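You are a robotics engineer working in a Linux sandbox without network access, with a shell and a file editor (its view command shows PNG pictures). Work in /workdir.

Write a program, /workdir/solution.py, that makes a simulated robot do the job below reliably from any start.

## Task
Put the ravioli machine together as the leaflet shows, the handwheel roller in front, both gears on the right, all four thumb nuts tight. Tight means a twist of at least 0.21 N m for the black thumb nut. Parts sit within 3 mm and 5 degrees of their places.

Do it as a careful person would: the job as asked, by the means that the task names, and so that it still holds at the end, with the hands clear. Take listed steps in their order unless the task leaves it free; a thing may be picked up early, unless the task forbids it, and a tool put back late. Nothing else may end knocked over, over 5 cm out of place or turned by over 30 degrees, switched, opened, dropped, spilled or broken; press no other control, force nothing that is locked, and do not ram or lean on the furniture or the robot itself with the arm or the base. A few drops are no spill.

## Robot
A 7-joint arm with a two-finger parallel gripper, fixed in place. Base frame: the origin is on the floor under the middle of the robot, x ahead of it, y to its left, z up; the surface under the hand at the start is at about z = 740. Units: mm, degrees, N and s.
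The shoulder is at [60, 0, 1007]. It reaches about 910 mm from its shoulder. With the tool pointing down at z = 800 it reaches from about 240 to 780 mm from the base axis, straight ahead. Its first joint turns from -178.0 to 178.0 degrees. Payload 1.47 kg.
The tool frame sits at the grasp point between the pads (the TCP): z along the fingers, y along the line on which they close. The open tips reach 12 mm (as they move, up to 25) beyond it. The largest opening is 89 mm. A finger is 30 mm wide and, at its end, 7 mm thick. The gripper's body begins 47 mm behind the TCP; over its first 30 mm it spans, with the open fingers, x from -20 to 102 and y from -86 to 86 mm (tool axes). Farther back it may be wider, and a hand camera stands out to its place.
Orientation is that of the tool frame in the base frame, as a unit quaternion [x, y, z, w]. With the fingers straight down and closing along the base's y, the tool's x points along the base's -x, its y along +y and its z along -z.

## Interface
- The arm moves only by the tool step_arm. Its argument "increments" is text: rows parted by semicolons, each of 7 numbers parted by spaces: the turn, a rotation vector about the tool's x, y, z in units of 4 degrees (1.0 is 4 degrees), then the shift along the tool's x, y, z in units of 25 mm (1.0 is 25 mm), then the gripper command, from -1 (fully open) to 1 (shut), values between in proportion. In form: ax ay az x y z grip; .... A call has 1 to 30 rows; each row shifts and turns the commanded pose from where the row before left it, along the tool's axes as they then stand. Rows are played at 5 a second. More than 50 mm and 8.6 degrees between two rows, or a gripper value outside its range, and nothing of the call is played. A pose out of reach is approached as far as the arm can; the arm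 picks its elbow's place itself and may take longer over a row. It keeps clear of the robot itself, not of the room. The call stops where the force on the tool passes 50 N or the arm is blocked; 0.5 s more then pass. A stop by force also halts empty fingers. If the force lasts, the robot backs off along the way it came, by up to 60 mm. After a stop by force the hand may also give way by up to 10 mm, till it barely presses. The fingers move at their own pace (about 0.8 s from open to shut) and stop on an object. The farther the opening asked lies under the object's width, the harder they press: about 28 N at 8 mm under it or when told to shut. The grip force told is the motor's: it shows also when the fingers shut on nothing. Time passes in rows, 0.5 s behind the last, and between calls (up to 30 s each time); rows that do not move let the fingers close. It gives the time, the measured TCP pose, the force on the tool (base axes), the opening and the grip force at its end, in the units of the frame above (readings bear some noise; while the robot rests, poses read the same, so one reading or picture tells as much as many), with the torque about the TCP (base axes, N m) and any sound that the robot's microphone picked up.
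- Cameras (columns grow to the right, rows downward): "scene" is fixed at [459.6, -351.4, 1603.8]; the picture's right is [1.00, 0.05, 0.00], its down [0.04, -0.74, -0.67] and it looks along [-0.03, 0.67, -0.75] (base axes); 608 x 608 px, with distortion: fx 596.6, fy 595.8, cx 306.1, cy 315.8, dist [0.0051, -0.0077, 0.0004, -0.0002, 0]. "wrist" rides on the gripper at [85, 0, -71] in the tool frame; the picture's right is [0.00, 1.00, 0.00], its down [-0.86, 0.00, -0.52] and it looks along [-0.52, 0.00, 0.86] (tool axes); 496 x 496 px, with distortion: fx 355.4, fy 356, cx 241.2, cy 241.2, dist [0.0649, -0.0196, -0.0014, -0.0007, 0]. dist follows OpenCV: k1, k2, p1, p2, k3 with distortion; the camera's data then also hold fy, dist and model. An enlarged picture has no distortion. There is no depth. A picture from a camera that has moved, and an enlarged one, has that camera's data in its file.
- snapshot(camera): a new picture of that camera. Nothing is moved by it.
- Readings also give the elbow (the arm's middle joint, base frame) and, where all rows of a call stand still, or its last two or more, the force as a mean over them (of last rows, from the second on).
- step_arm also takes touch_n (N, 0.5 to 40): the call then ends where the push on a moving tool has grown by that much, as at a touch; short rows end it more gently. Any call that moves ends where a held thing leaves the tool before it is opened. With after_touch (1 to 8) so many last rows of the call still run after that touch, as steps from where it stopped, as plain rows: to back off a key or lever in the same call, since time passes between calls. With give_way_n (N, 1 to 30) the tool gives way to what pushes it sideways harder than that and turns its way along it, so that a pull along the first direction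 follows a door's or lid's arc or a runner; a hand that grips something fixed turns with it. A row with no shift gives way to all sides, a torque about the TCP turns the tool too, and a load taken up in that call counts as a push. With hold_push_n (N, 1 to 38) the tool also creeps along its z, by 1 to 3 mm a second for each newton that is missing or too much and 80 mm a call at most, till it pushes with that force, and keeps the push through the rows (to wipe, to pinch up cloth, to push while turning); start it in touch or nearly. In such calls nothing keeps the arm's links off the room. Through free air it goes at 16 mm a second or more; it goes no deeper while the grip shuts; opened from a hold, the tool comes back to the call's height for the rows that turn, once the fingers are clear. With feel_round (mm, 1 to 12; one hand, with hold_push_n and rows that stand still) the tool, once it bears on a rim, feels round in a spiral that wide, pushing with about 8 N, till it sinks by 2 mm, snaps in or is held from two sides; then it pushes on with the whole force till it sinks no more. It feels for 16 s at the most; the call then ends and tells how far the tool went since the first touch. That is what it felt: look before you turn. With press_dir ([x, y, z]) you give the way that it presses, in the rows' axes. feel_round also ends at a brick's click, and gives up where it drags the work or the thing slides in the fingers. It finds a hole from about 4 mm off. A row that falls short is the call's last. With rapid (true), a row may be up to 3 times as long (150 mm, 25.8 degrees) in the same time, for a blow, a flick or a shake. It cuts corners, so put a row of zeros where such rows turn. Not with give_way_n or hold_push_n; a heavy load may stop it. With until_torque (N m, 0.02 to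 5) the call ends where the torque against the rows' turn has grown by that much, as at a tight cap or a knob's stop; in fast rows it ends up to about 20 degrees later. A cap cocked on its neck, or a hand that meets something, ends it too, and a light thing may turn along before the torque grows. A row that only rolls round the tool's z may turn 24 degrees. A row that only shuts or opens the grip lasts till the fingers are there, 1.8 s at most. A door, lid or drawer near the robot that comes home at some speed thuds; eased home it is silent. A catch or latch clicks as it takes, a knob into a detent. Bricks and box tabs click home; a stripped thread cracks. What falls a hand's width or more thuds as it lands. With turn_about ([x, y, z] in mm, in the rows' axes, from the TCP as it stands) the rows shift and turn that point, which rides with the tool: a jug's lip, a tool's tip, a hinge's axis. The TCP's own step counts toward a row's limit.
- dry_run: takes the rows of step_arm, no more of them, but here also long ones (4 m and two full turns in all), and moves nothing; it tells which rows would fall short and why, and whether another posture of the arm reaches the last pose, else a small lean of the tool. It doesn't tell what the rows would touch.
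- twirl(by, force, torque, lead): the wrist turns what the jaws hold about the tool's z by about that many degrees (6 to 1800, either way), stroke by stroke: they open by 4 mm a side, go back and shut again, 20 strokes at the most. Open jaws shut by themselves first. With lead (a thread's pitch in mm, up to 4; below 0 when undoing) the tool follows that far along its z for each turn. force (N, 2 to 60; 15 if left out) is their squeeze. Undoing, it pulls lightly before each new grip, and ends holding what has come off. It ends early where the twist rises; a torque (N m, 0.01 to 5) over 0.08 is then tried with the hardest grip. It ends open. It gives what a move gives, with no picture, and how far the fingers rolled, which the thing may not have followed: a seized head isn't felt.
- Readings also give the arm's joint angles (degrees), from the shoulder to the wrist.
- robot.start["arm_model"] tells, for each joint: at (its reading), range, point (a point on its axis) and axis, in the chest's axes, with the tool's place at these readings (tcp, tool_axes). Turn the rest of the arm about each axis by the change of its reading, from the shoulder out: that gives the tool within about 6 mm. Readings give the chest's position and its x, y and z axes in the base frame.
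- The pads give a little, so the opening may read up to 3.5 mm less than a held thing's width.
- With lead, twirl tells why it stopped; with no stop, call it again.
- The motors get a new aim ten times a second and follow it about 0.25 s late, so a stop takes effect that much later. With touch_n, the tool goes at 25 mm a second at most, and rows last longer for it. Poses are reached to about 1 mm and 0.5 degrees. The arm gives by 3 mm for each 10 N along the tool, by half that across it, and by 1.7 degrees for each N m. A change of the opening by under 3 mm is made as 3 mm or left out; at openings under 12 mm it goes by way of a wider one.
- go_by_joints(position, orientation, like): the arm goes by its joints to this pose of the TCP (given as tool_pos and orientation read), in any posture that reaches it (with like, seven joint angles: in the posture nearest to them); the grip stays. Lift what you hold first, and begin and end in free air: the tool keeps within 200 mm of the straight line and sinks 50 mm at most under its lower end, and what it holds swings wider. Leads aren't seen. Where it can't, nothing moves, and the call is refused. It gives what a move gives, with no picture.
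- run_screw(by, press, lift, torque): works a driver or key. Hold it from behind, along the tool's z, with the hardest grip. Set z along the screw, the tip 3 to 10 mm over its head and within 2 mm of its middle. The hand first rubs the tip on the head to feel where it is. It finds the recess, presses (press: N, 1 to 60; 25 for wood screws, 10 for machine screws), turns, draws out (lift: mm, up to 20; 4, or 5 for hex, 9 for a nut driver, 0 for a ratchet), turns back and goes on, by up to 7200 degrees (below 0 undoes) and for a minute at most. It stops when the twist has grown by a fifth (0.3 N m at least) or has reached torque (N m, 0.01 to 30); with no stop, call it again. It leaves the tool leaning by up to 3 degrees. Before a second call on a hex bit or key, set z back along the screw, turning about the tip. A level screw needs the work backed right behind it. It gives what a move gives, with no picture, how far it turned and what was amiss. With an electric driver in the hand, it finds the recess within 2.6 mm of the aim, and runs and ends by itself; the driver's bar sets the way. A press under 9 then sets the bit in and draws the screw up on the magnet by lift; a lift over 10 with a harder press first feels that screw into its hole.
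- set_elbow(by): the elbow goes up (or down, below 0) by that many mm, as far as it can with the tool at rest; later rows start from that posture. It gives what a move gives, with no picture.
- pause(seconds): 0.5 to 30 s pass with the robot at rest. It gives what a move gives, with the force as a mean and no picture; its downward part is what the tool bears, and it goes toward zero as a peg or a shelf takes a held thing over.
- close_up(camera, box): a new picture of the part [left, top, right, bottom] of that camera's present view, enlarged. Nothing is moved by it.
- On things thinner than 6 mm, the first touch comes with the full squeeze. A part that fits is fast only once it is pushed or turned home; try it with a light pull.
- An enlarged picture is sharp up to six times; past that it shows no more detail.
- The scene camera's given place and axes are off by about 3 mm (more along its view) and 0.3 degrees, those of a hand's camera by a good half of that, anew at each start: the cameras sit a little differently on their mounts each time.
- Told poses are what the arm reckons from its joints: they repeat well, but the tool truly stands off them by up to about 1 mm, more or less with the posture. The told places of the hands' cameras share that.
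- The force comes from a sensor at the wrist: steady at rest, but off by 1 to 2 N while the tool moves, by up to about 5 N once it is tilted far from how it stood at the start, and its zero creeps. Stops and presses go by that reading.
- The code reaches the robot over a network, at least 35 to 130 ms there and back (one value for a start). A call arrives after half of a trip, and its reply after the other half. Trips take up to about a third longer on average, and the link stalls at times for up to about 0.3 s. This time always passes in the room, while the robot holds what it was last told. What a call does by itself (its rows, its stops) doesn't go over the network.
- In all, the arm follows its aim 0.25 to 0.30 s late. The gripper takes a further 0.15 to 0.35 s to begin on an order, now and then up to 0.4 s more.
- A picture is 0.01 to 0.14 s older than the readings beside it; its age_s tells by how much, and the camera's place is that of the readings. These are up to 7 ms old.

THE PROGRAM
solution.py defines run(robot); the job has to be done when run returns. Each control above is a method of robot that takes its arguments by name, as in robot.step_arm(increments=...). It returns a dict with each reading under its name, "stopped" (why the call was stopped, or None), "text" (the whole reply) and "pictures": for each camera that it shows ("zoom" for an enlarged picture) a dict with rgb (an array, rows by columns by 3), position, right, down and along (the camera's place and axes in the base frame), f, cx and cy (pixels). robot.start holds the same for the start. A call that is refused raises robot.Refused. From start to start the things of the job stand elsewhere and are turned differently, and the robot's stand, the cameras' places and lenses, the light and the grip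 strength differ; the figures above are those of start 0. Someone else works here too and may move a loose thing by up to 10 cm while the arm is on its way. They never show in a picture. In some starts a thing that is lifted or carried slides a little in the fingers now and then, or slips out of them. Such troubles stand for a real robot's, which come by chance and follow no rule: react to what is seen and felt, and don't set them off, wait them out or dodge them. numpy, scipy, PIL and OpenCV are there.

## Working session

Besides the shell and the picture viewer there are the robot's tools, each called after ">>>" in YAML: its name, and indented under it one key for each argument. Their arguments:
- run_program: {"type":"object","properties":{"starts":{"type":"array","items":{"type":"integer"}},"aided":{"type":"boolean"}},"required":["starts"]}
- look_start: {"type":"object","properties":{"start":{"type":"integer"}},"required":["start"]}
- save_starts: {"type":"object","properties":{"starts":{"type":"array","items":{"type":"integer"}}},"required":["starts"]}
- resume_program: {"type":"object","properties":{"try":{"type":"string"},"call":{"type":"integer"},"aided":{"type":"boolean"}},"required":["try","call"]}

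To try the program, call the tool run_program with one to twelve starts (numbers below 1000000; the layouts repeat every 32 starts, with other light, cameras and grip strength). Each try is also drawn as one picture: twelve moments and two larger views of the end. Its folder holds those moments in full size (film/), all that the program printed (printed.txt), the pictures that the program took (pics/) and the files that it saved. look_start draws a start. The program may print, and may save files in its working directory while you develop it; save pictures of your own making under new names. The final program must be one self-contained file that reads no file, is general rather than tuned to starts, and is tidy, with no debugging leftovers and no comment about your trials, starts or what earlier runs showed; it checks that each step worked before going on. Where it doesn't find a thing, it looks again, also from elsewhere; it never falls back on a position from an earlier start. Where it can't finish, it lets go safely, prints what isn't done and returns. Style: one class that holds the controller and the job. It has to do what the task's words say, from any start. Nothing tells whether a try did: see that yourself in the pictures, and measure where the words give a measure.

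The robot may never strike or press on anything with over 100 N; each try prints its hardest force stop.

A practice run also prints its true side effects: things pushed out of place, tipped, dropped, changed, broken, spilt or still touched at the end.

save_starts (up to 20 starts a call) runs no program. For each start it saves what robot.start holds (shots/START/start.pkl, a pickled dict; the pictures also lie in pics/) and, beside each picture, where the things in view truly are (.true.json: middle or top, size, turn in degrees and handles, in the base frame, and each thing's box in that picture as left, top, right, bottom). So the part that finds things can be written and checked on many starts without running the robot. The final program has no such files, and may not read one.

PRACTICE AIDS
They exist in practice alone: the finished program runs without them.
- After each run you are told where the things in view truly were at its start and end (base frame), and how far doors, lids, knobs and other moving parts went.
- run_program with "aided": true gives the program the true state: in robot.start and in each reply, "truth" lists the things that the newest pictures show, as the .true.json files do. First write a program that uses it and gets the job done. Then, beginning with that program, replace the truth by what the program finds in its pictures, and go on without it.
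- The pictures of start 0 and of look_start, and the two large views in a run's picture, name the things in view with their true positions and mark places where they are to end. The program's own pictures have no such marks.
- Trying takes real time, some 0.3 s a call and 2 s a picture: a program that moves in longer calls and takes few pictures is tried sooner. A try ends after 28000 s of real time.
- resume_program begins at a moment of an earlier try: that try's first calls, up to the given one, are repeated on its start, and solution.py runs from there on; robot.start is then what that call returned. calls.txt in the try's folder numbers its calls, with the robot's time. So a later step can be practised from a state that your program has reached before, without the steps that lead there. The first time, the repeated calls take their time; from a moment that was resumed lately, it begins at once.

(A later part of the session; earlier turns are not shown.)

```bash
cd /workdir; ls; ls src my runs; cat src/build.sh; cat src/p1_geometry.py
```

```text
my
pics
runs
shots
solution.py
src
start0
my:
__pycache__
a.png
b.png
bar.pkl
bar.png
blue.pkl
blue.png
c.png
core.py
d.png
dev.py
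ex.py
f_frame.py
f_parts.py
fit.py
frame.pkl
frame2.pkl
guard.pkl
guard.png
hopper.pkl
hopper.png
mont.py
pan.pkl
pan.png
pp
sc0.png
sc1.png
sc2.png
sc3.png
t1.py
t2.py
white.pkl
white.png

runs:
002_start2
004_start6
005_start6
006_start3
007_start3
008_start6
009_start6
010_start6
011_start6
012_start6
013_start6

src:
build.sh
p1_geometry.py
p2_shapes.py
p3_vision.py
p4_arm.py
#!/bin/bash
cd /workdir/src; cat p[0-9]_*.py > /workdir/my/core.py
"""Put the ravioli machine together as the leaflet shows.

The program fits shape models to the edges in the hand camera's pictures, plans
each grip against those shapes and the arm's reach, sets each part in under a
force guard and looks again to see that it sits.  Units: mm, degrees, N.
"""
import itertools
from functools import lru_cache
from types import SimpleNamespace as Record

import cv2
import numpy as np
from scipy.spatial.transform import Rotation

TABLE = 740.0
X, Y, Z = np.eye(3)
SIDES = (-1, 1)


# ---------------------------------------------------------------------------
# Poses (4 x 4 matrices)

def shift(x=0.0, y=0.0, z=0.0):
    pose = np.eye(4)
    pose[:3, 3] = x, y, z
    return pose


def turn(axis, degrees):
    pose = np.eye(4)
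    pose[:3, :3] = cv2.Rodrigues(np.radians(degrees) * np.asarray(axis, float))[0]
    return pose


def pose_of(axes, origin):
    """The pose whose x, y and z axes are the rows of axes."""
    pose = shift(*origin)
    pose[:3, :3] = Rotation.from_matrix(np.transpose(axes)).as_matrix()
    return pose


def inverse(pose):
    return np.linalg.inv(pose)


def apply(pose, points):
    return np.asarray(points, float) @ pose[:3, :3].T + pose[:3, 3]


def unit(vectors):
    vectors = np.asarray(vectors, float)
    return vectors / (np.linalg.norm(vectors, axis=-1, keepdims=True) + 1e-12)


def rotation_vector(pose):
    return Rotation.from_matrix(pose[..., :3, :3]).as_rotvec(degrees=True)


def apart(first, second):
    """Distance and angle between two poses."""
    step = inverse(first) @ second
    return np.linalg.norm(step[:3, 3]), np.linalg.norm(rotation_vector(step))


# ---------------------------------------------------------------------------
# Solids: rows of centre (3), axes (9), half sizes (3) and 1 for a cylinder

def box(xs, ys, zs, is_round=0):
    limits = np.sort([xs, ys, zs], axis=1).astype(float)
    return np.r_[limits.mean(1), np.eye(3).ravel(), np.diff(limits)[:, 0] / 2, is_round][None]


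def moved(solids, pose):
    solids = solids.copy()
    solids[:, :3] = apply(pose, solids[:, :3])
    solids[:, 3:12] = (solids[:, 3:12].reshape(-1, 3, 3) @ pose[:3, :3].T).reshape(-1, 9)
    return solids


def along(start, end, across=X):
    """A pose at start whose z axis points to end, and the distance to end."""
    way = np.subtract(end, start, dtype=float)
    side = unit(np.cross(way, across if abs(unit(way) @ across) < 0.9 else np.roll(across, 1)))
    return pose_of([np.cross(side, unit(way)), side, unit(way)], start), np.linalg.norm(way)


def rod(start, end, radius):
    pose, length = along(start, end)
    return moved(box((-radius, radius), (-radius, radius), (0, length), 1), pose)


def beam(start, end, wide, thick, beyond=0):
    """A box from start to end that is wide along x."""
    pose, length = along(start, end)
    return moved(box((-wide / 2, wide / 2), (-thick / 2, thick / 2),
                     (-beyond, length + beyond)), pose)


def distance(solid, points):
    """Signed distance of the points from one solid."""
    local = np.abs((points - solid[:3]) @ solid[3:12].reshape(3, 3).T)
    if solid[15]:
        local[:, 0] = np.hypot(local[:, 0], local[:, 1])
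        local[:, 1] = 0
    local -= solid[12:15]
    outside = np.maximum(local, 0)
    return np.sqrt(np.einsum('ij,ij->i', outside, outside)) + np.minimum(local.max(1), 0)


def clearances(solids, points, radii, most=30.0):
    """Least gap to the solids for each set of spheres (sets x spheres x 3), up to most."""
    flat = points.reshape(-1, 3)
    sizes = np.broadcast_to(radii, points.shape[:2]).ravel()
    owner = np.repeat(np.arange(len(points)), points.shape[1])
    gaps = np.full(len(points), float(most))
    columns, reach = np.ascontiguousarray(flat.T), sizes + most
    for solid in solids:
        extent = solid[12:15] @ np.abs(solid[3:12].reshape(3, 3))
        near = np.flatnonzero(np.abs(columns[0] - solid[0]) < extent[0] + reach)
        for axis in (2, 1):
            near = near[np.abs(columns[axis, near] - solid[axis]) < extent[axis] + reach[near]]
        if len(near):
            np.minimum.at(gaps, owner[near], distance(solid, flat[near]) - sizes[near])
    return gaps


def hidden(solids, points, eye, grow):
    """Which points lie behind one of the solids (grown by so much), seen from the eye."""
    if not len(solids) or not len(points):
        return np.zeros(len(points), bool)
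    axes = solids[:, 3:12].reshape(-1, 3, 3).transpose(0, 2, 1)
    half = np.maximum(solids[:, None, 12:15] + grow, 0.05)
    start = (points - solids[:, None, :3]) @ axes
    way = (eye - points) @ axes + 1e-9
    first, second = (-half - start) / way, (half - start) / way
    enter, leave = np.minimum(first, second).max(2), np.maximum(first, second).min(2)
    a = (way[..., :2] ** 2).sum(2)
    b = (way[..., :2] * start[..., :2]).sum(2)
    root = np.sqrt(np.maximum(b * b - a * ((start[..., :2] ** 2).sum(2) - half[..., 0] ** 2), 0))
    is_round = solids[:, 15:] > 0
    enter = np.where(is_round, np.maximum(enter, (-b - root) / a), enter)
    leave = np.where(is_round, np.minimum(leave, (-b + root) / a), leave)
    return ((enter < leave) & (leave > 0) & (enter < 1)).any(0)


def surface(solid, spacing, inset=0.0):
    """Points on the surface of one solid."""
    half = np.maximum(solid[12:15] - inset, 0.01)
    steps = [np.linspace(-1, 1, int(np.ceil(2 * h / spacing)) + 1) for h in half]
    grid = np.stack(np.meshgrid(*steps), -1).reshape(-1, 3)
    grid = grid[np.abs(grid).max(1) > 0.999]
    if solid[15]:
        flat = grid[:, :2]
        flat *= np.abs(flat).max(1, keepdims=True) / (np.hypot(*flat.T)[:, None] + 1e-9)
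    return (grid * half) @ solid[3:12].reshape(3, 3) + solid[:3]


def spheres(solids, finest=4.0):
    """Centres and radii of spheres that line the solids, the coarser the bulkier."""
    centres, radii = [], []
    for solid in solids:
        thinnest = solid[12:15].min()
        radius = 0.0 if thinnest < 5 else min(0.6 * thinnest, 10.0)
        centres.append(surface(solid, max(finest, 1.5 * radius), 0.85 * radius))
        radii.append(np.full(len(centres[-1]), radius))
    return np.vstack(centres), np.concatenate(radii)
```

```bash
cd /workdir; cat src/p2_shapes.py
```

```text
# ---------------------------------------------------------------------------
# Shapes: solids, the edges that show in a picture, and colours

def chain(corners, closed=True):
    corners = np.asarray(corners, float)
    edges = np.stack([corners, np.roll(corners, -1, 0)], 1)
    return edges if closed else edges[:-1]


def level(outline, z, closed=True):
    return chain(np.insert(np.asarray(outline, float), 2, z, 1), closed)


def prism(outline, axis, ends):
    faces = [np.insert(np.asarray(outline, float), axis, end, 1) for end in ends]
    return np.concatenate([chain(faces[0]), chain(faces[1]), np.stack(faces, 1)])


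def rectangle(xs, ys):
    return [(xs[0], ys[0]), (xs[1], ys[0]), (xs[1], ys[1]), (xs[0], ys[1])]


def circle(centre, radius, axis=2):
    angles = np.linspace(0, 2 * np.pi, int(np.clip(2.5 * radius, 12, 36)), endpoint=False)
    outline = 1.01 * radius * np.c_[np.cos(angles), np.sin(angles)]
    return chain(np.insert(outline, axis, 0, 1) + centre)


def mirrored(edges, axis):
    return np.concatenate([edges, edges * (1 - 2 * np.eye(3)[axis])])


def both(limit):
    return -limit, limit


def samples(edges, spacing):
    """Points along the edges, and the way that the edge runs at each."""
    ways = edges[:, 1] - edges[:, 0]
    counts = np.maximum(1, np.round(np.linalg.norm(ways, axis=1) / spacing)).astype(int)
    index = np.repeat(np.arange(len(edges)), counts)
    part = np.concatenate([(np.arange(n) + 0.5) / n for n in counts])
    return edges[index, 0] + ways[index] * part[:, None], unit(ways[index])


def shape(solids, edges, spacing, tubes=(), colours=(), walls=None):
    """tubes: (start, end, radius) of round bodies, whose outline depends on the view.
    colours: (name, solids).  walls: what hides the edges, if not the solids."""
    solids = np.vstack(solids)
    points, ways = samples(np.concatenate(edges), spacing)
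    skins = {name: np.vstack([surface(solid, 2 * spacing, 1.0) for solid in np.vstack(bodies)])
             for name, bodies in colours}
    return Record(solids=solids, walls=solids if walls is None else np.vstack(walls),
                  points=points, ways=ways, spacing=spacing, tubes=tubes, skins=skins,
                  hull=spheres(solids, 2 * spacing))


def frame_shape():
    half = [(75, 8), (75, 120), (42, 120), (40, 117), (40, 76), (13, 76), (13, 117), (11, 120)]
    plate = half + [(-y, z) for y, z in half[::-1]]
    edges = [mirrored(prism(plate, 0, (77.2, 93)), 0), level(rectangle(both(100), both(85)), 5.5)]
    red, studs, tubes = [box(both(100), both(85), (0, 8))], [], []
    for side in SIDES:
        xs = (77 * side, 93 * side)
        red += [box(xs, both(75), (0, 76)), box(xs, both(13), (76, 120)),
                box((100 * side, 118 * side), both(12), (0, 5)),
                box((67 * side, 77 * side), both(50), (8, 12)),
                box(both(66), (77 * side, 81 * side), (8, 12))]
        for end in SIDES:
            x, y = 85 * side, 60 * end
            red += [box(xs, (40 * end, 75 * end), (76, 120)),
                    box((71.2 * side, 77 * side), (y - 6, y + 6), (62, 118))]
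            studs.append(rod((x, y, 120), (x, y, 148), 4))
            tubes.append(((x, y, 122), (x, y, 146), 4))
            edges.append(circle((x, y, 148), 3))
    return shape(red + studs, edges, 4.0, tubes, [('red', red)])


def bearing_shape(colour):
    """The white ones have their groove on top, the blue ones below."""
    grooved, plain, floor, wall = (22, 0, 15.7, 19.5) if colour == 'white' else (0, 22, 6.3, 2.5)
    ear = [(12.5, 6), (12.5, 16.5), (8.5, 16.5), (8.5, 13)]
    half = ear + [(-x, y) for x, y in ear[::-1]]
    groove = [(-6, grooved), (-6, wall), (-2.5, floor), (2.5, floor), (6, wall), (6, grooved)]
    edges = [mirrored(level(half, grooved), 1),
             level(half + [(-x, -y) for x, y in half], plain),
             mirrored(chain([(12.5, y, z) for y, z in groove], False), 0),
             mirrored(chain([(-12.5, 2.5, floor), (12.5, 2.5, floor)], False), 1),
             mirrored(np.array([[(x, y, 2), (x, y, 20)] for x, y in half[1:3] + half[5:7]]), 1)]
    solids = [box(both(12.5), both(13), (plain, floor))]
    for side in SIDES:
        solids.append(box(both(12.5), (6 * side, 13 * side), (floor, grooved)))
        solids += [box((8.5 * end, 12.5 * end), (12 * side, 16.5 * side), (0, 22)) for end in SIDES]
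    return shape(solids, edges, 1.5, colours=[(colour, solids)])


def roller_shape(handwheel):
    """The origin is the middle of the drum; the gear is at +x."""
    bodies = [(-50, 50, 26), (104, 114, 25.5), (-108 if handwheel else -99, 104, 6),
              (-71, -67, 9), (67, 71, 9)] + [(-128, -108.5, 25)] * handwheel
    solids = [rod((a, 0, 0), (b, 0, 0), radius) for a, b, radius in bodies]
    edges = [circle((x, 0, 0), radius, 0) for a, b, radius in bodies for x in (a, b)]
    tubes = [((a, 0, 0), (b, 0, 0), radius) for a, b, radius in bodies]
    colours = [('yellow', solids[1:2])] + [('black', solids[5:])] * handwheel
    return shape(solids, edges, 3.0, tubes, colours)


def guard_shape():
    solids = [box(both(76), both(2), (0, 50))]
    outline = [(-76, 50), (76, 50), (76, 3), (73, 0), (-73, 0), (-76, 3)]
    return shape(solids, [prism(outline, 1, both(2))], 3.0, colours=[('yellow', solids)])


def bar_shape():
    solids = [box(both(12), both(75), (0, 12)), rod((0, 0, 12), (0, 0, 28), 4)]
    edges = [prism(rectangle(both(12), both(75)), 2, (0, 12)), circle((0, 0, 28), 2)]
    edges += [circle((0, 60 * side, z), 4.8) for side in SIDES for z in (0, 12)]
    return shape(solids, edges, 3.0, [((0, 0, 13), (0, 0, 24), 4)])


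def nut_shape():
    knob, collar = rod((0, 0, 5), (0, 0, 19), 13), rod((0, 0, 0), (0, 0, 5), 9)
    angles = np.radians(np.arange(0, 360, 7.5))
    star = (13.25 + 1.25 * np.cos(8 * angles))[:, None] * np.c_[np.cos(angles), np.sin(angles)]
    edges = [level(star, 19), level(star, 5), circle((0, 0, 19), 4.7), circle((0, 0, 0), 9),
             circle((0, 0, 0), 4.7)]
    return shape([rod((0, 0, 5), (0, 0, 19), 14.2), collar], edges, 1.5,
                 colours=[('black', [knob]), ('yellow', [collar])], walls=[knob, collar])


def hopper_shape():
    edges = [level(rectangle(both(53), both(28)), 65), level(rectangle(both(50), both(25)), 65)]
    solids = []
    for side in SIDES:
        tab = [(56 * side, 14), (97 * side, 14), (97 * side, -14), (56 * side, -14)]
        edges += [level(tab, 3, False), circle((85 * side, 0, 3), 5),
                  mirrored(chain([(53, 28 * side, 65), (53, 16.5 * side, 0)], False), 0),
                  chain([(-53, 16.5 * side, 0), (53, 16.5 * side, 0)], False)]
        xs = (50 * side, 53 * side)
        solids += [beam((0, 15 * side, 0.3), (0, 26.5 * side, 64.7), 106, 3),
                   box((50 * side, 97 * side), both(14), (0, 3)),
                   box(xs, both(17), (0, 25)), box(xs, both(21), (25, 45)),
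                   box(xs, both(25), (45, 65))]
    return shape(solids, edges, 3.0)


def pan_shape():
    corner = [(64.3, 67), (62, 72), (57, 74.3)]
    half = corner + [(-x, y) for x, y in corner[::-1]]
    outline = np.array(half + [(-x, -y) for x, y in half])
    solids = [box(both(65), both(75), (0, 2))]
    for side in SIDES:
        solids += [box((62 * side, 65 * side), both(75), (0, 20)),
                   box(both(65), (72 * side, 75 * side), (0, 20))]
    return shape(solids, [level(outline, 20)], 3.0)


def cradle_shape():
    """The origin lies under the middle of the front roller."""
    wood = [box(both(91), (-26, 106), (0, 6))]
    edges = [level(rectangle(both(91), (-26, 106)), 6)]
    for side in SIDES:
        xs = (79 * side, 91 * side)
        wood.append(box(xs, (-26, 106), (6, 30)))
        for ys in ((-26, -7), (7, 73), (87, 106)):
            wood.append(box(xs, ys, (30, 42)))
            edges.append(level(rectangle(xs, ys), 42))
    return shape(wood, edges, 3.0, colours=[('wood', wood)])


def rack_shape():
    wood = [box(both(50), both(32), (0, 16))]
    return shape(wood, [prism(rectangle(both(50), both(32)), 2, (0, 16))], 3.0,
                 colours=[('wood', wood)])


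SHAPES = {'frame': frame_shape(), 'cradle': cradle_shape(), 'rack': rack_shape(),
          'pan': pan_shape(), 'white bearing': bearing_shape('white'),
          'blue bearing': bearing_shape('blue'), 'plain roller': roller_shape(False),
          'handwheel roller': roller_shape(True), 'guard': guard_shape(), 'bar': bar_shape(),
          'nut': nut_shape(), 'hopper': hopper_shape()}


def solids_of(things, which='solids'):
    return np.vstack([np.empty((0, 16))] +
                     [moved(getattr(SHAPES[thing.kind], which), thing.pose) for thing in things])


# ---------------------------------------------------------------------------
# The hand, in the tool's axes

def fingertip(opening):
    """How far the tips reach beyond the TCP; the fingers swing on links."""
    return np.sqrt(50 ** 2 - (opening / 2 - 10.5) ** 2) - 24.9


@lru_cache(maxsize=None)
def hand_shape(opening):
    half, tip = opening / 2, fingertip(opening)
    solids = [box((-23, 27), both(50), (-100, -47)), box(both(32), both(46), (-140, -85)),
              rod((0, 0, -140), (0, 0, -230), 40), box((-57, -32), both(17), (-121, -79)),
              moved(box(both(13), both(14), both(13)), shift(90, 0, -81) @ turn(Y, -31)),
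              rod((82, 0, -88), (33, 0, -121), 7)]
    for side in SIDES:
        joint, elbow = (0, side * (half + 11.5), tip - 46), (0, side * (half + 27), tip - 62)
        knuckle = (0, side * (46 + 0.42 * opening), -43 - 0.27 * opening)
        solids += [box(both(16), (side * half, side * (half + 7)), (tip - 40, tip)),
                   box(both(8.5), (side * (half + 7), side * (half + 14)), (tip - 42, tip - 8)),
                   beam(joint, elbow, 28, 14, 6), beam(joint, (0, side * 18, -60), 28, 12),
                   beam(elbow, knuckle, 14, 12, 5), beam(knuckle, (0, side * 42, -80), 14, 12)]
    solids = np.vstack(solids)
    return Record(solids=solids, hull=spheres(solids))
```

```bash
cd /workdir; cat src/p3_vision.py; cat src/p4_arm.py
```

```text
# ---------------------------------------------------------------------------
# Vision

def make_view(picture, camera, cover):
    """A picture with its edges and colours; cover holds the solids of the hand."""
    rgb = np.asarray(picture['rgb'], np.float32)
    soft = cv2.GaussianBlur(rgb, (0, 0), 0.8)
    tone = 100 * np.log(soft + 30)
    slopes = [cv2.Sobel(tone, -1, dx, 1 - dx, scale=1 / 8) for dx in (1, 0)]
    return Record(camera=camera, cover=cover, size=np.array(rgb.shape[1::-1]), slopes=slopes,
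                  colours=colour_maps(soft), dist=picture.get('dist', np.zeros(5)),
                  focal=np.array([picture['f'], picture.get('fy', picture['f'])]),
                  centre=np.array([picture['cx'], picture['cy']]) - 0.5)


def colour_maps(rgb):
    """How much each pixel has of each colour, judged against the grey of the table."""
    pixels = rgb[::4, ::4].reshape(-1, 3)
    grey = pixels[(np.ptp(pixels, axis=1) < 0.3 * pixels.max(1)) & (pixels.max(1) > 55)]
    red, green, blue = np.moveaxis(rgb / (np.median(grey, 0) if len(grey) else 128), 2, 0) + 0.05
    light = (red + green + blue) / 3

    def ramp(value, none, full):
        return np.clip((value - none) / (full - none), 0, 1).astype(np.float32)

    plain = ramp(np.abs(red - blue) / light, 0.6, 0.35)
    warm = ramp(green / red, 0.42, 0.55)
    return {'red': ramp(green / red, 0.62, 0.45) * ramp(blue / red, 0.7, 0.5),
            'blue': ramp(red / blue, 0.7, 0.5),
            'yellow': warm * ramp(blue / green, 0.55, 0.38),
            'wood': warm * ramp(blue / red, 0.75, 0.6),
            'white': plain * ramp(light, 1.0, 1.35),
            'black': plain * ramp(light, 0.9, 0.6)}


def project(view, points):
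    """Pixels of the points, and which of them fall into the picture."""
    local = apply(inverse(view.camera), points)
    x, y = (local[:, :2] / np.maximum(local[:, 2:], 1)).T
    k1, k2, p1, p2, k3 = view.dist
    r2 = np.minimum(x * x + y * y, 1.5)
    gain = 1 + r2 * (k1 + r2 * (k2 + r2 * k3))
    pixels = np.c_[x * gain + 2 * p1 * x * y + p2 * (r2 + 2 * x * x),
                   y * gain + 2 * p2 * x * y + p1 * (r2 + 2 * y * y)] * view.focal + view.centre
    return pixels, (local[:, 2] > 20) & ((pixels > 4) & (pixels < view.size - 5)).all(1)


def ray(view, pixel):
    return unit(view.camera[:3, :3] @ np.r_[(pixel - view.centre) / view.focal, 1])


def pick(image, pixels):
    pixels = np.asarray(pixels, np.float32)
    return cv2.remap(image, pixels[..., 0], pixels[..., 1], cv2.INTER_LINEAR,
                     borderMode=cv2.BORDER_REPLICATE)


def outline(form, eye):
    """Edge points of a shape that it does not hide itself, seen from the eye (its own axes)."""
    points, ways = [form.points], [form.ways]
    for start, end, radius in form.tubes:
        axis = unit(np.subtract(end, start))
        toward = np.cross(np.cross(axis, eye - start), axis)
        lean = min(radius / (np.linalg.norm(toward) + 1e-9), 1)
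        for side in SIDES:
            out = unit(toward) * lean + side * np.cross(axis, unit(toward)) * np.sqrt(1 - lean ** 2)
            more = samples(np.array([[start, end]]) + radius * out, form.spacing)
            points.append(more[0])
            ways.append(more[1])
    points, ways = np.vstack(points), np.vstack(ways)
    keep = ~hidden(form.walls, points, eye, -0.5) & (np.abs((unit(eye - points) * ways).sum(1)) < 0.97)
    return points[keep], ways[keep]


def in_sight(view, points, others):
    seen = project(view, points)[1]
    eye = view.camera[:3, 3]
    seen[seen] = ~(hidden(view.cover, points[seen], eye, 1.0) | hidden(others, points[seen], eye, -0.3))
    return seen


def in_the_way(view, form, pose, solids):
    """Those of the solids that could hide a part of the shape."""
    eye = view.camera[:3, 3]
    middle = apply(pose, form.points.mean(0))
    size = np.linalg.norm(form.points - form.points.mean(0), axis=1).max()
    way = middle - eye
    part = np.clip((solids[:, :3] - eye) @ way / (way @ way), 0, 1)
    off = np.linalg.norm(solids[:, :3] - eye - part[:, None] * way, axis=1)
    return solids[off < size + np.linalg.norm(solids[:, 12:15], axis=1)]


def visible_edges(view, form, pose, others):
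    points, ways = outline(form, apply(inverse(pose), view.camera[:3, 3]))
    seen = in_sight(view, apply(pose, points), in_the_way(view, form, pose, others))
    return points[seen], ways[seen]


def edge_offsets(view, points, ways, reach):
    """For each edge point: how many pixels away the picture has such an edge, how sure
    that is, and the pixels per mm that a move of the point makes toward it."""
    pixels = project(view, points)[0]
    tangent = unit(project(view, points + 0.2 * ways)[0] - pixels)
    normal = np.c_[-tangent[:, 1], tangent[:, 0]]
    steps = np.arange(-reach - 0.5, reach + 0.6, 0.5)
    line = pixels[:, None] + normal[:, None] * steps[:, None]
    gx, gy = (pick(slope, line) for slope in view.slopes)
    across, lengthwise = (np.linalg.norm(gx * way[:, None, :1] + gy * way[:, None, 1:], axis=2)
                          for way in (normal, tangent))
    strength = np.maximum(across - 1.2 * lengthwise, 0)[:, 1:-1]
    peak = (across[:, 1:-1] >= across[:, 2:]) & (across[:, 1:-1] > across[:, :-2])
    merit = peak * np.sqrt(strength) * np.exp(-(steps[1:-1] / reach) ** 2)
    rows, best = np.arange(len(points)), merit.argmax(1)
    before, at, after = (across[rows, best + k] for k in range(3))
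    offset = steps[best + 1] + 0.25 * np.clip((before - after) / np.minimum(before - 2 * at + after, -1e-6), -2, 2)
    sure = np.clip((strength * peak)[rows, best] / 6 - 0.25, 0, 1)
    local = apply(inverse(view.camera), points)
    pull = np.c_[normal, -(normal * local[:, :2]).sum(1) / local[:, 2]] * view.focal[0] / local[:, 2:]
    return offset, sure, pull @ view.camera[:3, :3].T


def sensitivity(points, pull, basis):
    """Pixels per mm and per degree of a move along and about the axes of the basis."""
    spin = np.radians(np.cross(points - basis[:3, 3], pull))
    return np.c_[pull @ basis[:3, :3], spin @ basis[:3, :3]]


def nudge(step):
    return shift(*step[:3]) @ turn(step[3:], 1)


def robust_step(rows, offsets, sure, stiffness, so_far, reach):
    """The least-squares step, with little weight on edges that belong to something else."""
    step = np.zeros(len(stiffness))
    for scale in np.maximum(0.5, reach * 0.6 ** np.arange(1, 7)):
        weight = sure / (1 + ((offsets - rows @ step) / scale) ** 2)
        step = np.linalg.solve(rows.T @ (rows * weight[:, None]) + np.diag(stiffness),
                               rows.T @ (weight * offsets) - stiffness * so_far)
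    return step


def fit(form, pose, views, others, slack, basis=None, reaches=(6, 4, 3, 2, 2)):
    """Fit a shape to the pictures.  slack tells how far it may be off along and about the
    axes of the basis (the base's axes at its origin, if left out)."""
    basis = shift(*pose[:3, 3]) if basis is None else basis
    in_basis = inverse(basis) @ pose
    stiffness = 3 / np.maximum(slack, 1e-3) ** 2
    total = np.zeros(6)
    for count, reach in enumerate(reaches):
        if count in (0, 2):
            edges = [(view, *visible_edges(view, form, pose, others)) for view in views]
        found = []
        for view, points, ways in edges:
            if len(points):
                points = apply(pose, points)
                offsets, sure, pull = edge_offsets(view, points, ways @ pose[:3, :3].T, reach)
                found.append((sensitivity(points, pull, basis @ shift(*total[:3])), offsets, sure))
        if not found:
            break
        total += robust_step(*map(np.concatenate, zip(*found)), stiffness, total, reach)
        pose = basis @ nudge(total) @ in_basis
    return pose


def judge(form, pose, views, others):
    """How well the pictures bear out a shape at this pose: the share of its edges and of its
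    colours that is there, and how much of it is in sight (1 for a whole view from above)."""
    edges, colours = [np.empty(0)], [np.empty(0)]
    for view in views:
        points, ways = visible_edges(view, form, pose, others)
        if not len(points):
            continue
        offsets, sure, pull = edge_offsets(view, apply(pose, points), ways @ pose[:3, :3].T, 3)
        allowed = np.maximum(1.2, 0.7 * np.linalg.norm(pull, axis=1))
        edges.append(sure * np.exp(-0.5 * (offsets / allowed) ** 2))
        eye = apply(inverse(pose), view.camera[:3, 3])
        for name, skin in form.skins.items():
            skin = apply(pose, skin[~hidden(form.walls, skin, eye, -1.2)])
            skin = skin[in_sight(view, skin, in_the_way(view, form, pose, others))]
            if len(skin):
                colours.append(pick(view.colours[name], project(view, skin)[0][:, None])[:, 0])
    edges, colours = np.concatenate(edges), np.concatenate(colours)
    return Record(edges=edges.sum() / max(len(edges), 1),
                  colour=colours.mean() if len(colours) else 1.0,
                  seen=len(edges) / len(outline(form, 500 * Z)[0]))


def open_pixels(view, others):
    """1 where neither the hand nor one of the other solids is in the picture."""
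    mask = np.ones(view.size[::-1], np.float32)
    for solid in np.vstack([view.cover, others]):
        corners = surface(solid, solid[12] if solid[15] else np.inf, -0.5)
        corners = corners[apply(inverse(view.camera), corners)[:, 2] > 15]
        if len(corners) > 2:
            pixels = np.clip(project(view, corners)[0], -4000, 4000)
            cv2.fillConvexPoly(mask, cv2.convexHull(pixels.round().astype(np.int32)), 0)
    return mask


BINS = 12


def evidence(views, masks, grid, cell, colours):
    """For a level grid of points: how much the pictures show an edge running each of BINS
    ways there, and each of the colours."""
    size = grid.shape[:2]
    total, weight = np.zeros((BINS + len(colours), *size), np.float32), np.zeros(size, np.float32)
    angles = np.arange(BINS) * np.pi / BINS
    for view, mask in zip(views, masks):
        pixels, inside = project(view, grid.reshape(-1, 3))
        pixels, inside = pixels.reshape(*size, 2).astype(np.float32), inside.reshape(size)
        seen = pick(mask, pixels) * inside
        if not seen.any():
            continue
        gx, gy = (pick(slope, pixels) for slope in view.slopes)
        per_y, per_x = (unit(step).astype(np.float32) for step in np.gradient(pixels, axis=(0, 1)))
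        dx, dy = (gx * per[..., :1] + gy * per[..., 1:] for per in (per_x, per_y))
        xx, xy, yy = (dx * dx).sum(2), (dx * dy).sum(2), (dy * dy).sum(2)
        power = xx + yy + 1e-6
        sure = np.clip(np.sqrt(power) / 7 - 0.25, 0, 1)
        for index, angle in enumerate(angles):
            sin, cos = np.float32(np.sin(angle)), np.float32(np.cos(angle))
            share = (xx * sin * sin - 2 * xy * sin * cos + yy * cos * cos) / power
            total[index] += seen * sure * np.clip(5 * share - 3.7, 0, 1)
        for index, name in enumerate(colours):
            total[BINS + index] += seen * pick(view.colours[name], pixels)
        weight += seen
    total /= weight + 0.1
    clutter = total[:BINS].mean(0)
    for layer in total[:BINS]:
        layer[:] = cv2.dilate(layer, np.ones((2, 2))) * 0.5 + 0.5 * cv2.dilate(layer, np.ones((3, 3))) - 0.7 * clutter
    return total


def search(form, rest, views, others, area, headings, count, cell):
    """The likeliest poses of a shape that lies as rest says.  area is a pose on the table
    with the limits of x and y in its axes."""
    origin, xs, ys = area
    eye = apply(inverse(rest), 3000 * Z)
    points, ways = outline(form, eye)
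    points, ways = apply(rest, points), ways @ rest[:3, :3].T
    flat = np.flatnonzero(np.abs(ways[:, 2]) < 0.5)
    flat = flat[np.linspace(0, len(flat) - 1, min(len(flat), 120)).astype(int)]
    probes = [(point, np.arctan2(way[1], way[0]), 1 / len(flat))
              for point, way in zip(points[flat], ways[flat])]
    names = list(form.skins)
    skins = [apply(rest, skin[~hidden(form.walls, skin, eye, -1.2)]) for skin in form.skins.values()]
    shown = sum(map(len, skins))
    for name, skin in zip(names, skins):
        some = skin[::max(1, shown // 30)]
        probes += [(point, name, 0.5 * len(skin) / len(some) / shown) for point in some]

    rim = int(max(np.hypot(*probe[0][:2]) for probe in probes) / cell) + 2
    x, y = (low + cell * np.arange(-rim, int((high - low) / cell) + rim + 1) for low, high in (xs, ys))
    plane = apply(origin, np.stack(np.broadcast_arrays(x, y[:, None], 0), -1))
    masks = [open_pixels(view, others) for view in views]
    storey = 2.5 * cell
    layers = {}
    for point, _, _ in probes:
        layers.setdefault(round(point[2] / storey), []).append(point[2])
    layers = {key: evidence(views, masks, plane + np.mean(heights) * Z, cell, names)
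              for key, heights in layers.items()}

    rows, columns = len(y) - 2 * rim, len(x) - 2 * rim
    best, best_heading = np.full((rows, columns), -1, np.float32), np.zeros((rows, columns))
    for heading in headings:
        spin = turn(Z, heading)[:2, :2] / cell
        score = np.zeros((rows, columns), np.float32)
        for point, what, weight in probes:
            index = (BINS + names.index(what) if isinstance(what, str)
                     else round((what + np.radians(heading)) / np.pi * BINS) % BINS)
            column, row = np.round(spin @ point[:2]).astype(int) + rim
            score += weight * layers[round(point[2] / storey)][index, row:row + rows, column:column + columns]
        best_heading[score > best] = heading
        best = np.maximum(best, score)

    found = []
    for _ in range(count):
        row, column = np.unravel_index(best.argmax(), best.shape)
        found.append((best[row, column], origin @ shift(x[column + rim], y[row + rim])
                      @ turn(Z, best_heading[row, column]) @ rest))
        cv2.circle(best, (int(column), int(row)), int(14 / cell), -1, -1)
    return found


def calibrate(frame, views):
    """The frame's pose and the error of the camera's mount, from views on all sides."""
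    form, total = SHAPES['frame'], np.zeros(12)
    stiffness = 3 / np.array([20, 20, 0.05, 0.001, 0.001, 5, 2, 2, 2, 0.25, 0.25, 0.25]) ** 2
    pose = frame
    for reach in (6, 4, 3, 2, 2, 2):
        found = []
        for view in views:
            view = Record(**{**vars(view), 'camera': view.camera @ nudge(total[6:])})
            points, ways = visible_edges(view, form, pose, np.empty((0, 16)))
            points = apply(pose, points)
            offsets, sure, pull = edge_offsets(view, points, ways @ pose[:3, :3].T, reach)
            found.append((np.c_[sensitivity(points, pull, pose), -sensitivity(points, pull, view.camera)],
                          offsets, sure))
        total += robust_step(*map(np.concatenate, zip(*found)), stiffness, total, reach)
        pose = frame @ nudge(total[:6])
    return pose, nudge(total[6:])


# ---------------------------------------------------------------------------
# The arm's kinematics, for many postures at once

def make_arm(start):
    model = start['arm_model']
    chest = pose_of(start['chest axes'], start['chest position'])
    arm = Record(at=np.array(model['at']), limits=np.array(model['range']),
                 points=apply(chest, model['point']), axes=unit(model['axis']) @ chest[:3, :3].T,
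                 tool=tool_pose(start))
    arm.shoulder = arm.points[1]
    arm.stretch = np.linalg.norm(np.diff(arm.points[[1, 3, 5]], axis=0), axis=1).sum()
    return arm


def tool_pose(reply):
    return pose_of(Rotation.from_quat(reply['orientation']).as_matrix().T, reply['tool_pos'])


def forward(arm, joints):
    """Tool poses, and a point and the axis of each joint."""
    link = np.tile(np.eye(4), (len(joints), 1, 1))
    points, axes = [], []
    for point, axis, angle in zip(arm.points, arm.axes, np.radians(joints - arm.at).T):
        points.append(link[:, :3, :3] @ point + link[:, :3, 3])
        axes.append(link[:, :3, :3] @ axis)
        twist = np.zeros((4, 4))
        twist[:3, :3], twist[:3, 3] = np.cross(np.eye(3), axis), np.cross(point, axis)
        link = link @ (np.eye(4) + np.sin(angle)[:, None, None] * twist
                       + (1 - np.cos(angle))[:, None, None] * (twist @ twist))
    return link @ arm.tool, np.stack(points, 1), np.stack(axes, 1)


def postures(arm, poses):
    """Joint angles for the tool poses, with the elbow upright; NaN where there are none."""
    wrist = poses[:, :3, 3] - 247 * poses[:, :3, 2] - arm.shoulder
    bearing = np.arctan2(wrist[:, 1], wrist[:, 0])
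    outward = np.c_[np.cos(bearing), np.sin(bearing), 0 * bearing]
    lean = np.degrees(np.arcsin((poses[:, :3, 2] * outward).sum(1)))
    heading = np.degrees(np.arctan2(poses[:, 1, 1], poses[:, 0, 1])) + 90
    span = np.clip(np.hypot(wrist[:, 0], wrist[:, 1]) - 76, 150, 600)
    joints = np.zeros((len(poses), 7))
    joints[:, 0], joints[:, 6] = np.degrees(bearing), np.degrees(bearing) - heading
    joints[:, 1], joints[:, 3] = 0.17 * span - 75, 215 - 0.22 * span
    joints[:, 5] = np.maximum(70 - lean, 20)
    free, busy = [0, 1, 3, 4, 5, 6], np.arange(len(poses))
    for _ in range(30):
        tool, points, axes = forward(arm, joints[busy])
        error = np.c_[poses[busy, :3, 3] - tool[:, :3, 3],
                      5 * rotation_vector(poses[busy] @ np.linalg.inv(tool))]
        slope = np.concatenate([np.radians(np.cross(axes, tool[:, None, :3, 3] - points)), 5 * axes], 2)[:, free]
        step = np.linalg.solve(slope @ slope.transpose(0, 2, 1) + 0.02 * np.eye(6), slope @ error[..., None])[..., 0]
        joints[np.ix_(busy, free)] += step * np.minimum(1, 25 / (np.abs(step).max(1, keepdims=True) + 1e-9))
        busy = busy[np.abs(error).max(1) > 0.5]
        if not len(busy):
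            break
    joints[:, 6] = (joints[:, 6] + 180) % 360 - 180
    joints[busy] = np.nan
    return joints


def strain(arm, joints):
    """How awkward each posture is; infinite where the arm should not take it."""
    known = np.nan_to_num(joints)
    reach = np.linalg.norm(forward(arm, known)[1][:, 5] - arm.shoulder, axis=1)
    _, shoulder, _, _, forearm, wrist, roll = known.T
    spare = np.minimum(known - arm.limits[:, 0], arm.limits[:, 1] - known)

    def beyond(value, easy, hard):
        return np.maximum((value - easy) / (hard - easy), 0) ** 2

    cost = (np.abs(roll) / 200 + 2 * beyond(np.abs(roll), 110, 160) + 2 * beyond(np.abs(forearm), 45, 110)
            + 2 * beyond(np.abs(wrist), 35, 10) + 2 * beyond(-shoulder, 30, 65)
            + 2 * beyond(reach, arm.stretch - 50, arm.stretch - 10))
    fine = ((spare[:, :6].min(1) > 8) & (spare[:, 6] > 15) & (np.abs(forearm) < 125)
            & (reach < arm.stretch - 10) & ~np.isnan(joints).any(1))
    return np.where(fine, cost, np.inf)


def arm_spheres(arm, joints):
    """Spheres that cover the forearm and the wrist."""
    tool, points, _ = forward(arm, joints)
    elbow, wrist, top = points[:, 3], points[:, 5], tool[:, :3, 3] - 247 * tool[:, :3, 2]
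    centres = [elbow + part * (wrist - elbow) for part in np.linspace(0, 1, 8)]
    return np.stack(centres + [(wrist + top) / 2, top], 1), np.array([70.0] * 8 + [60, 50])
```

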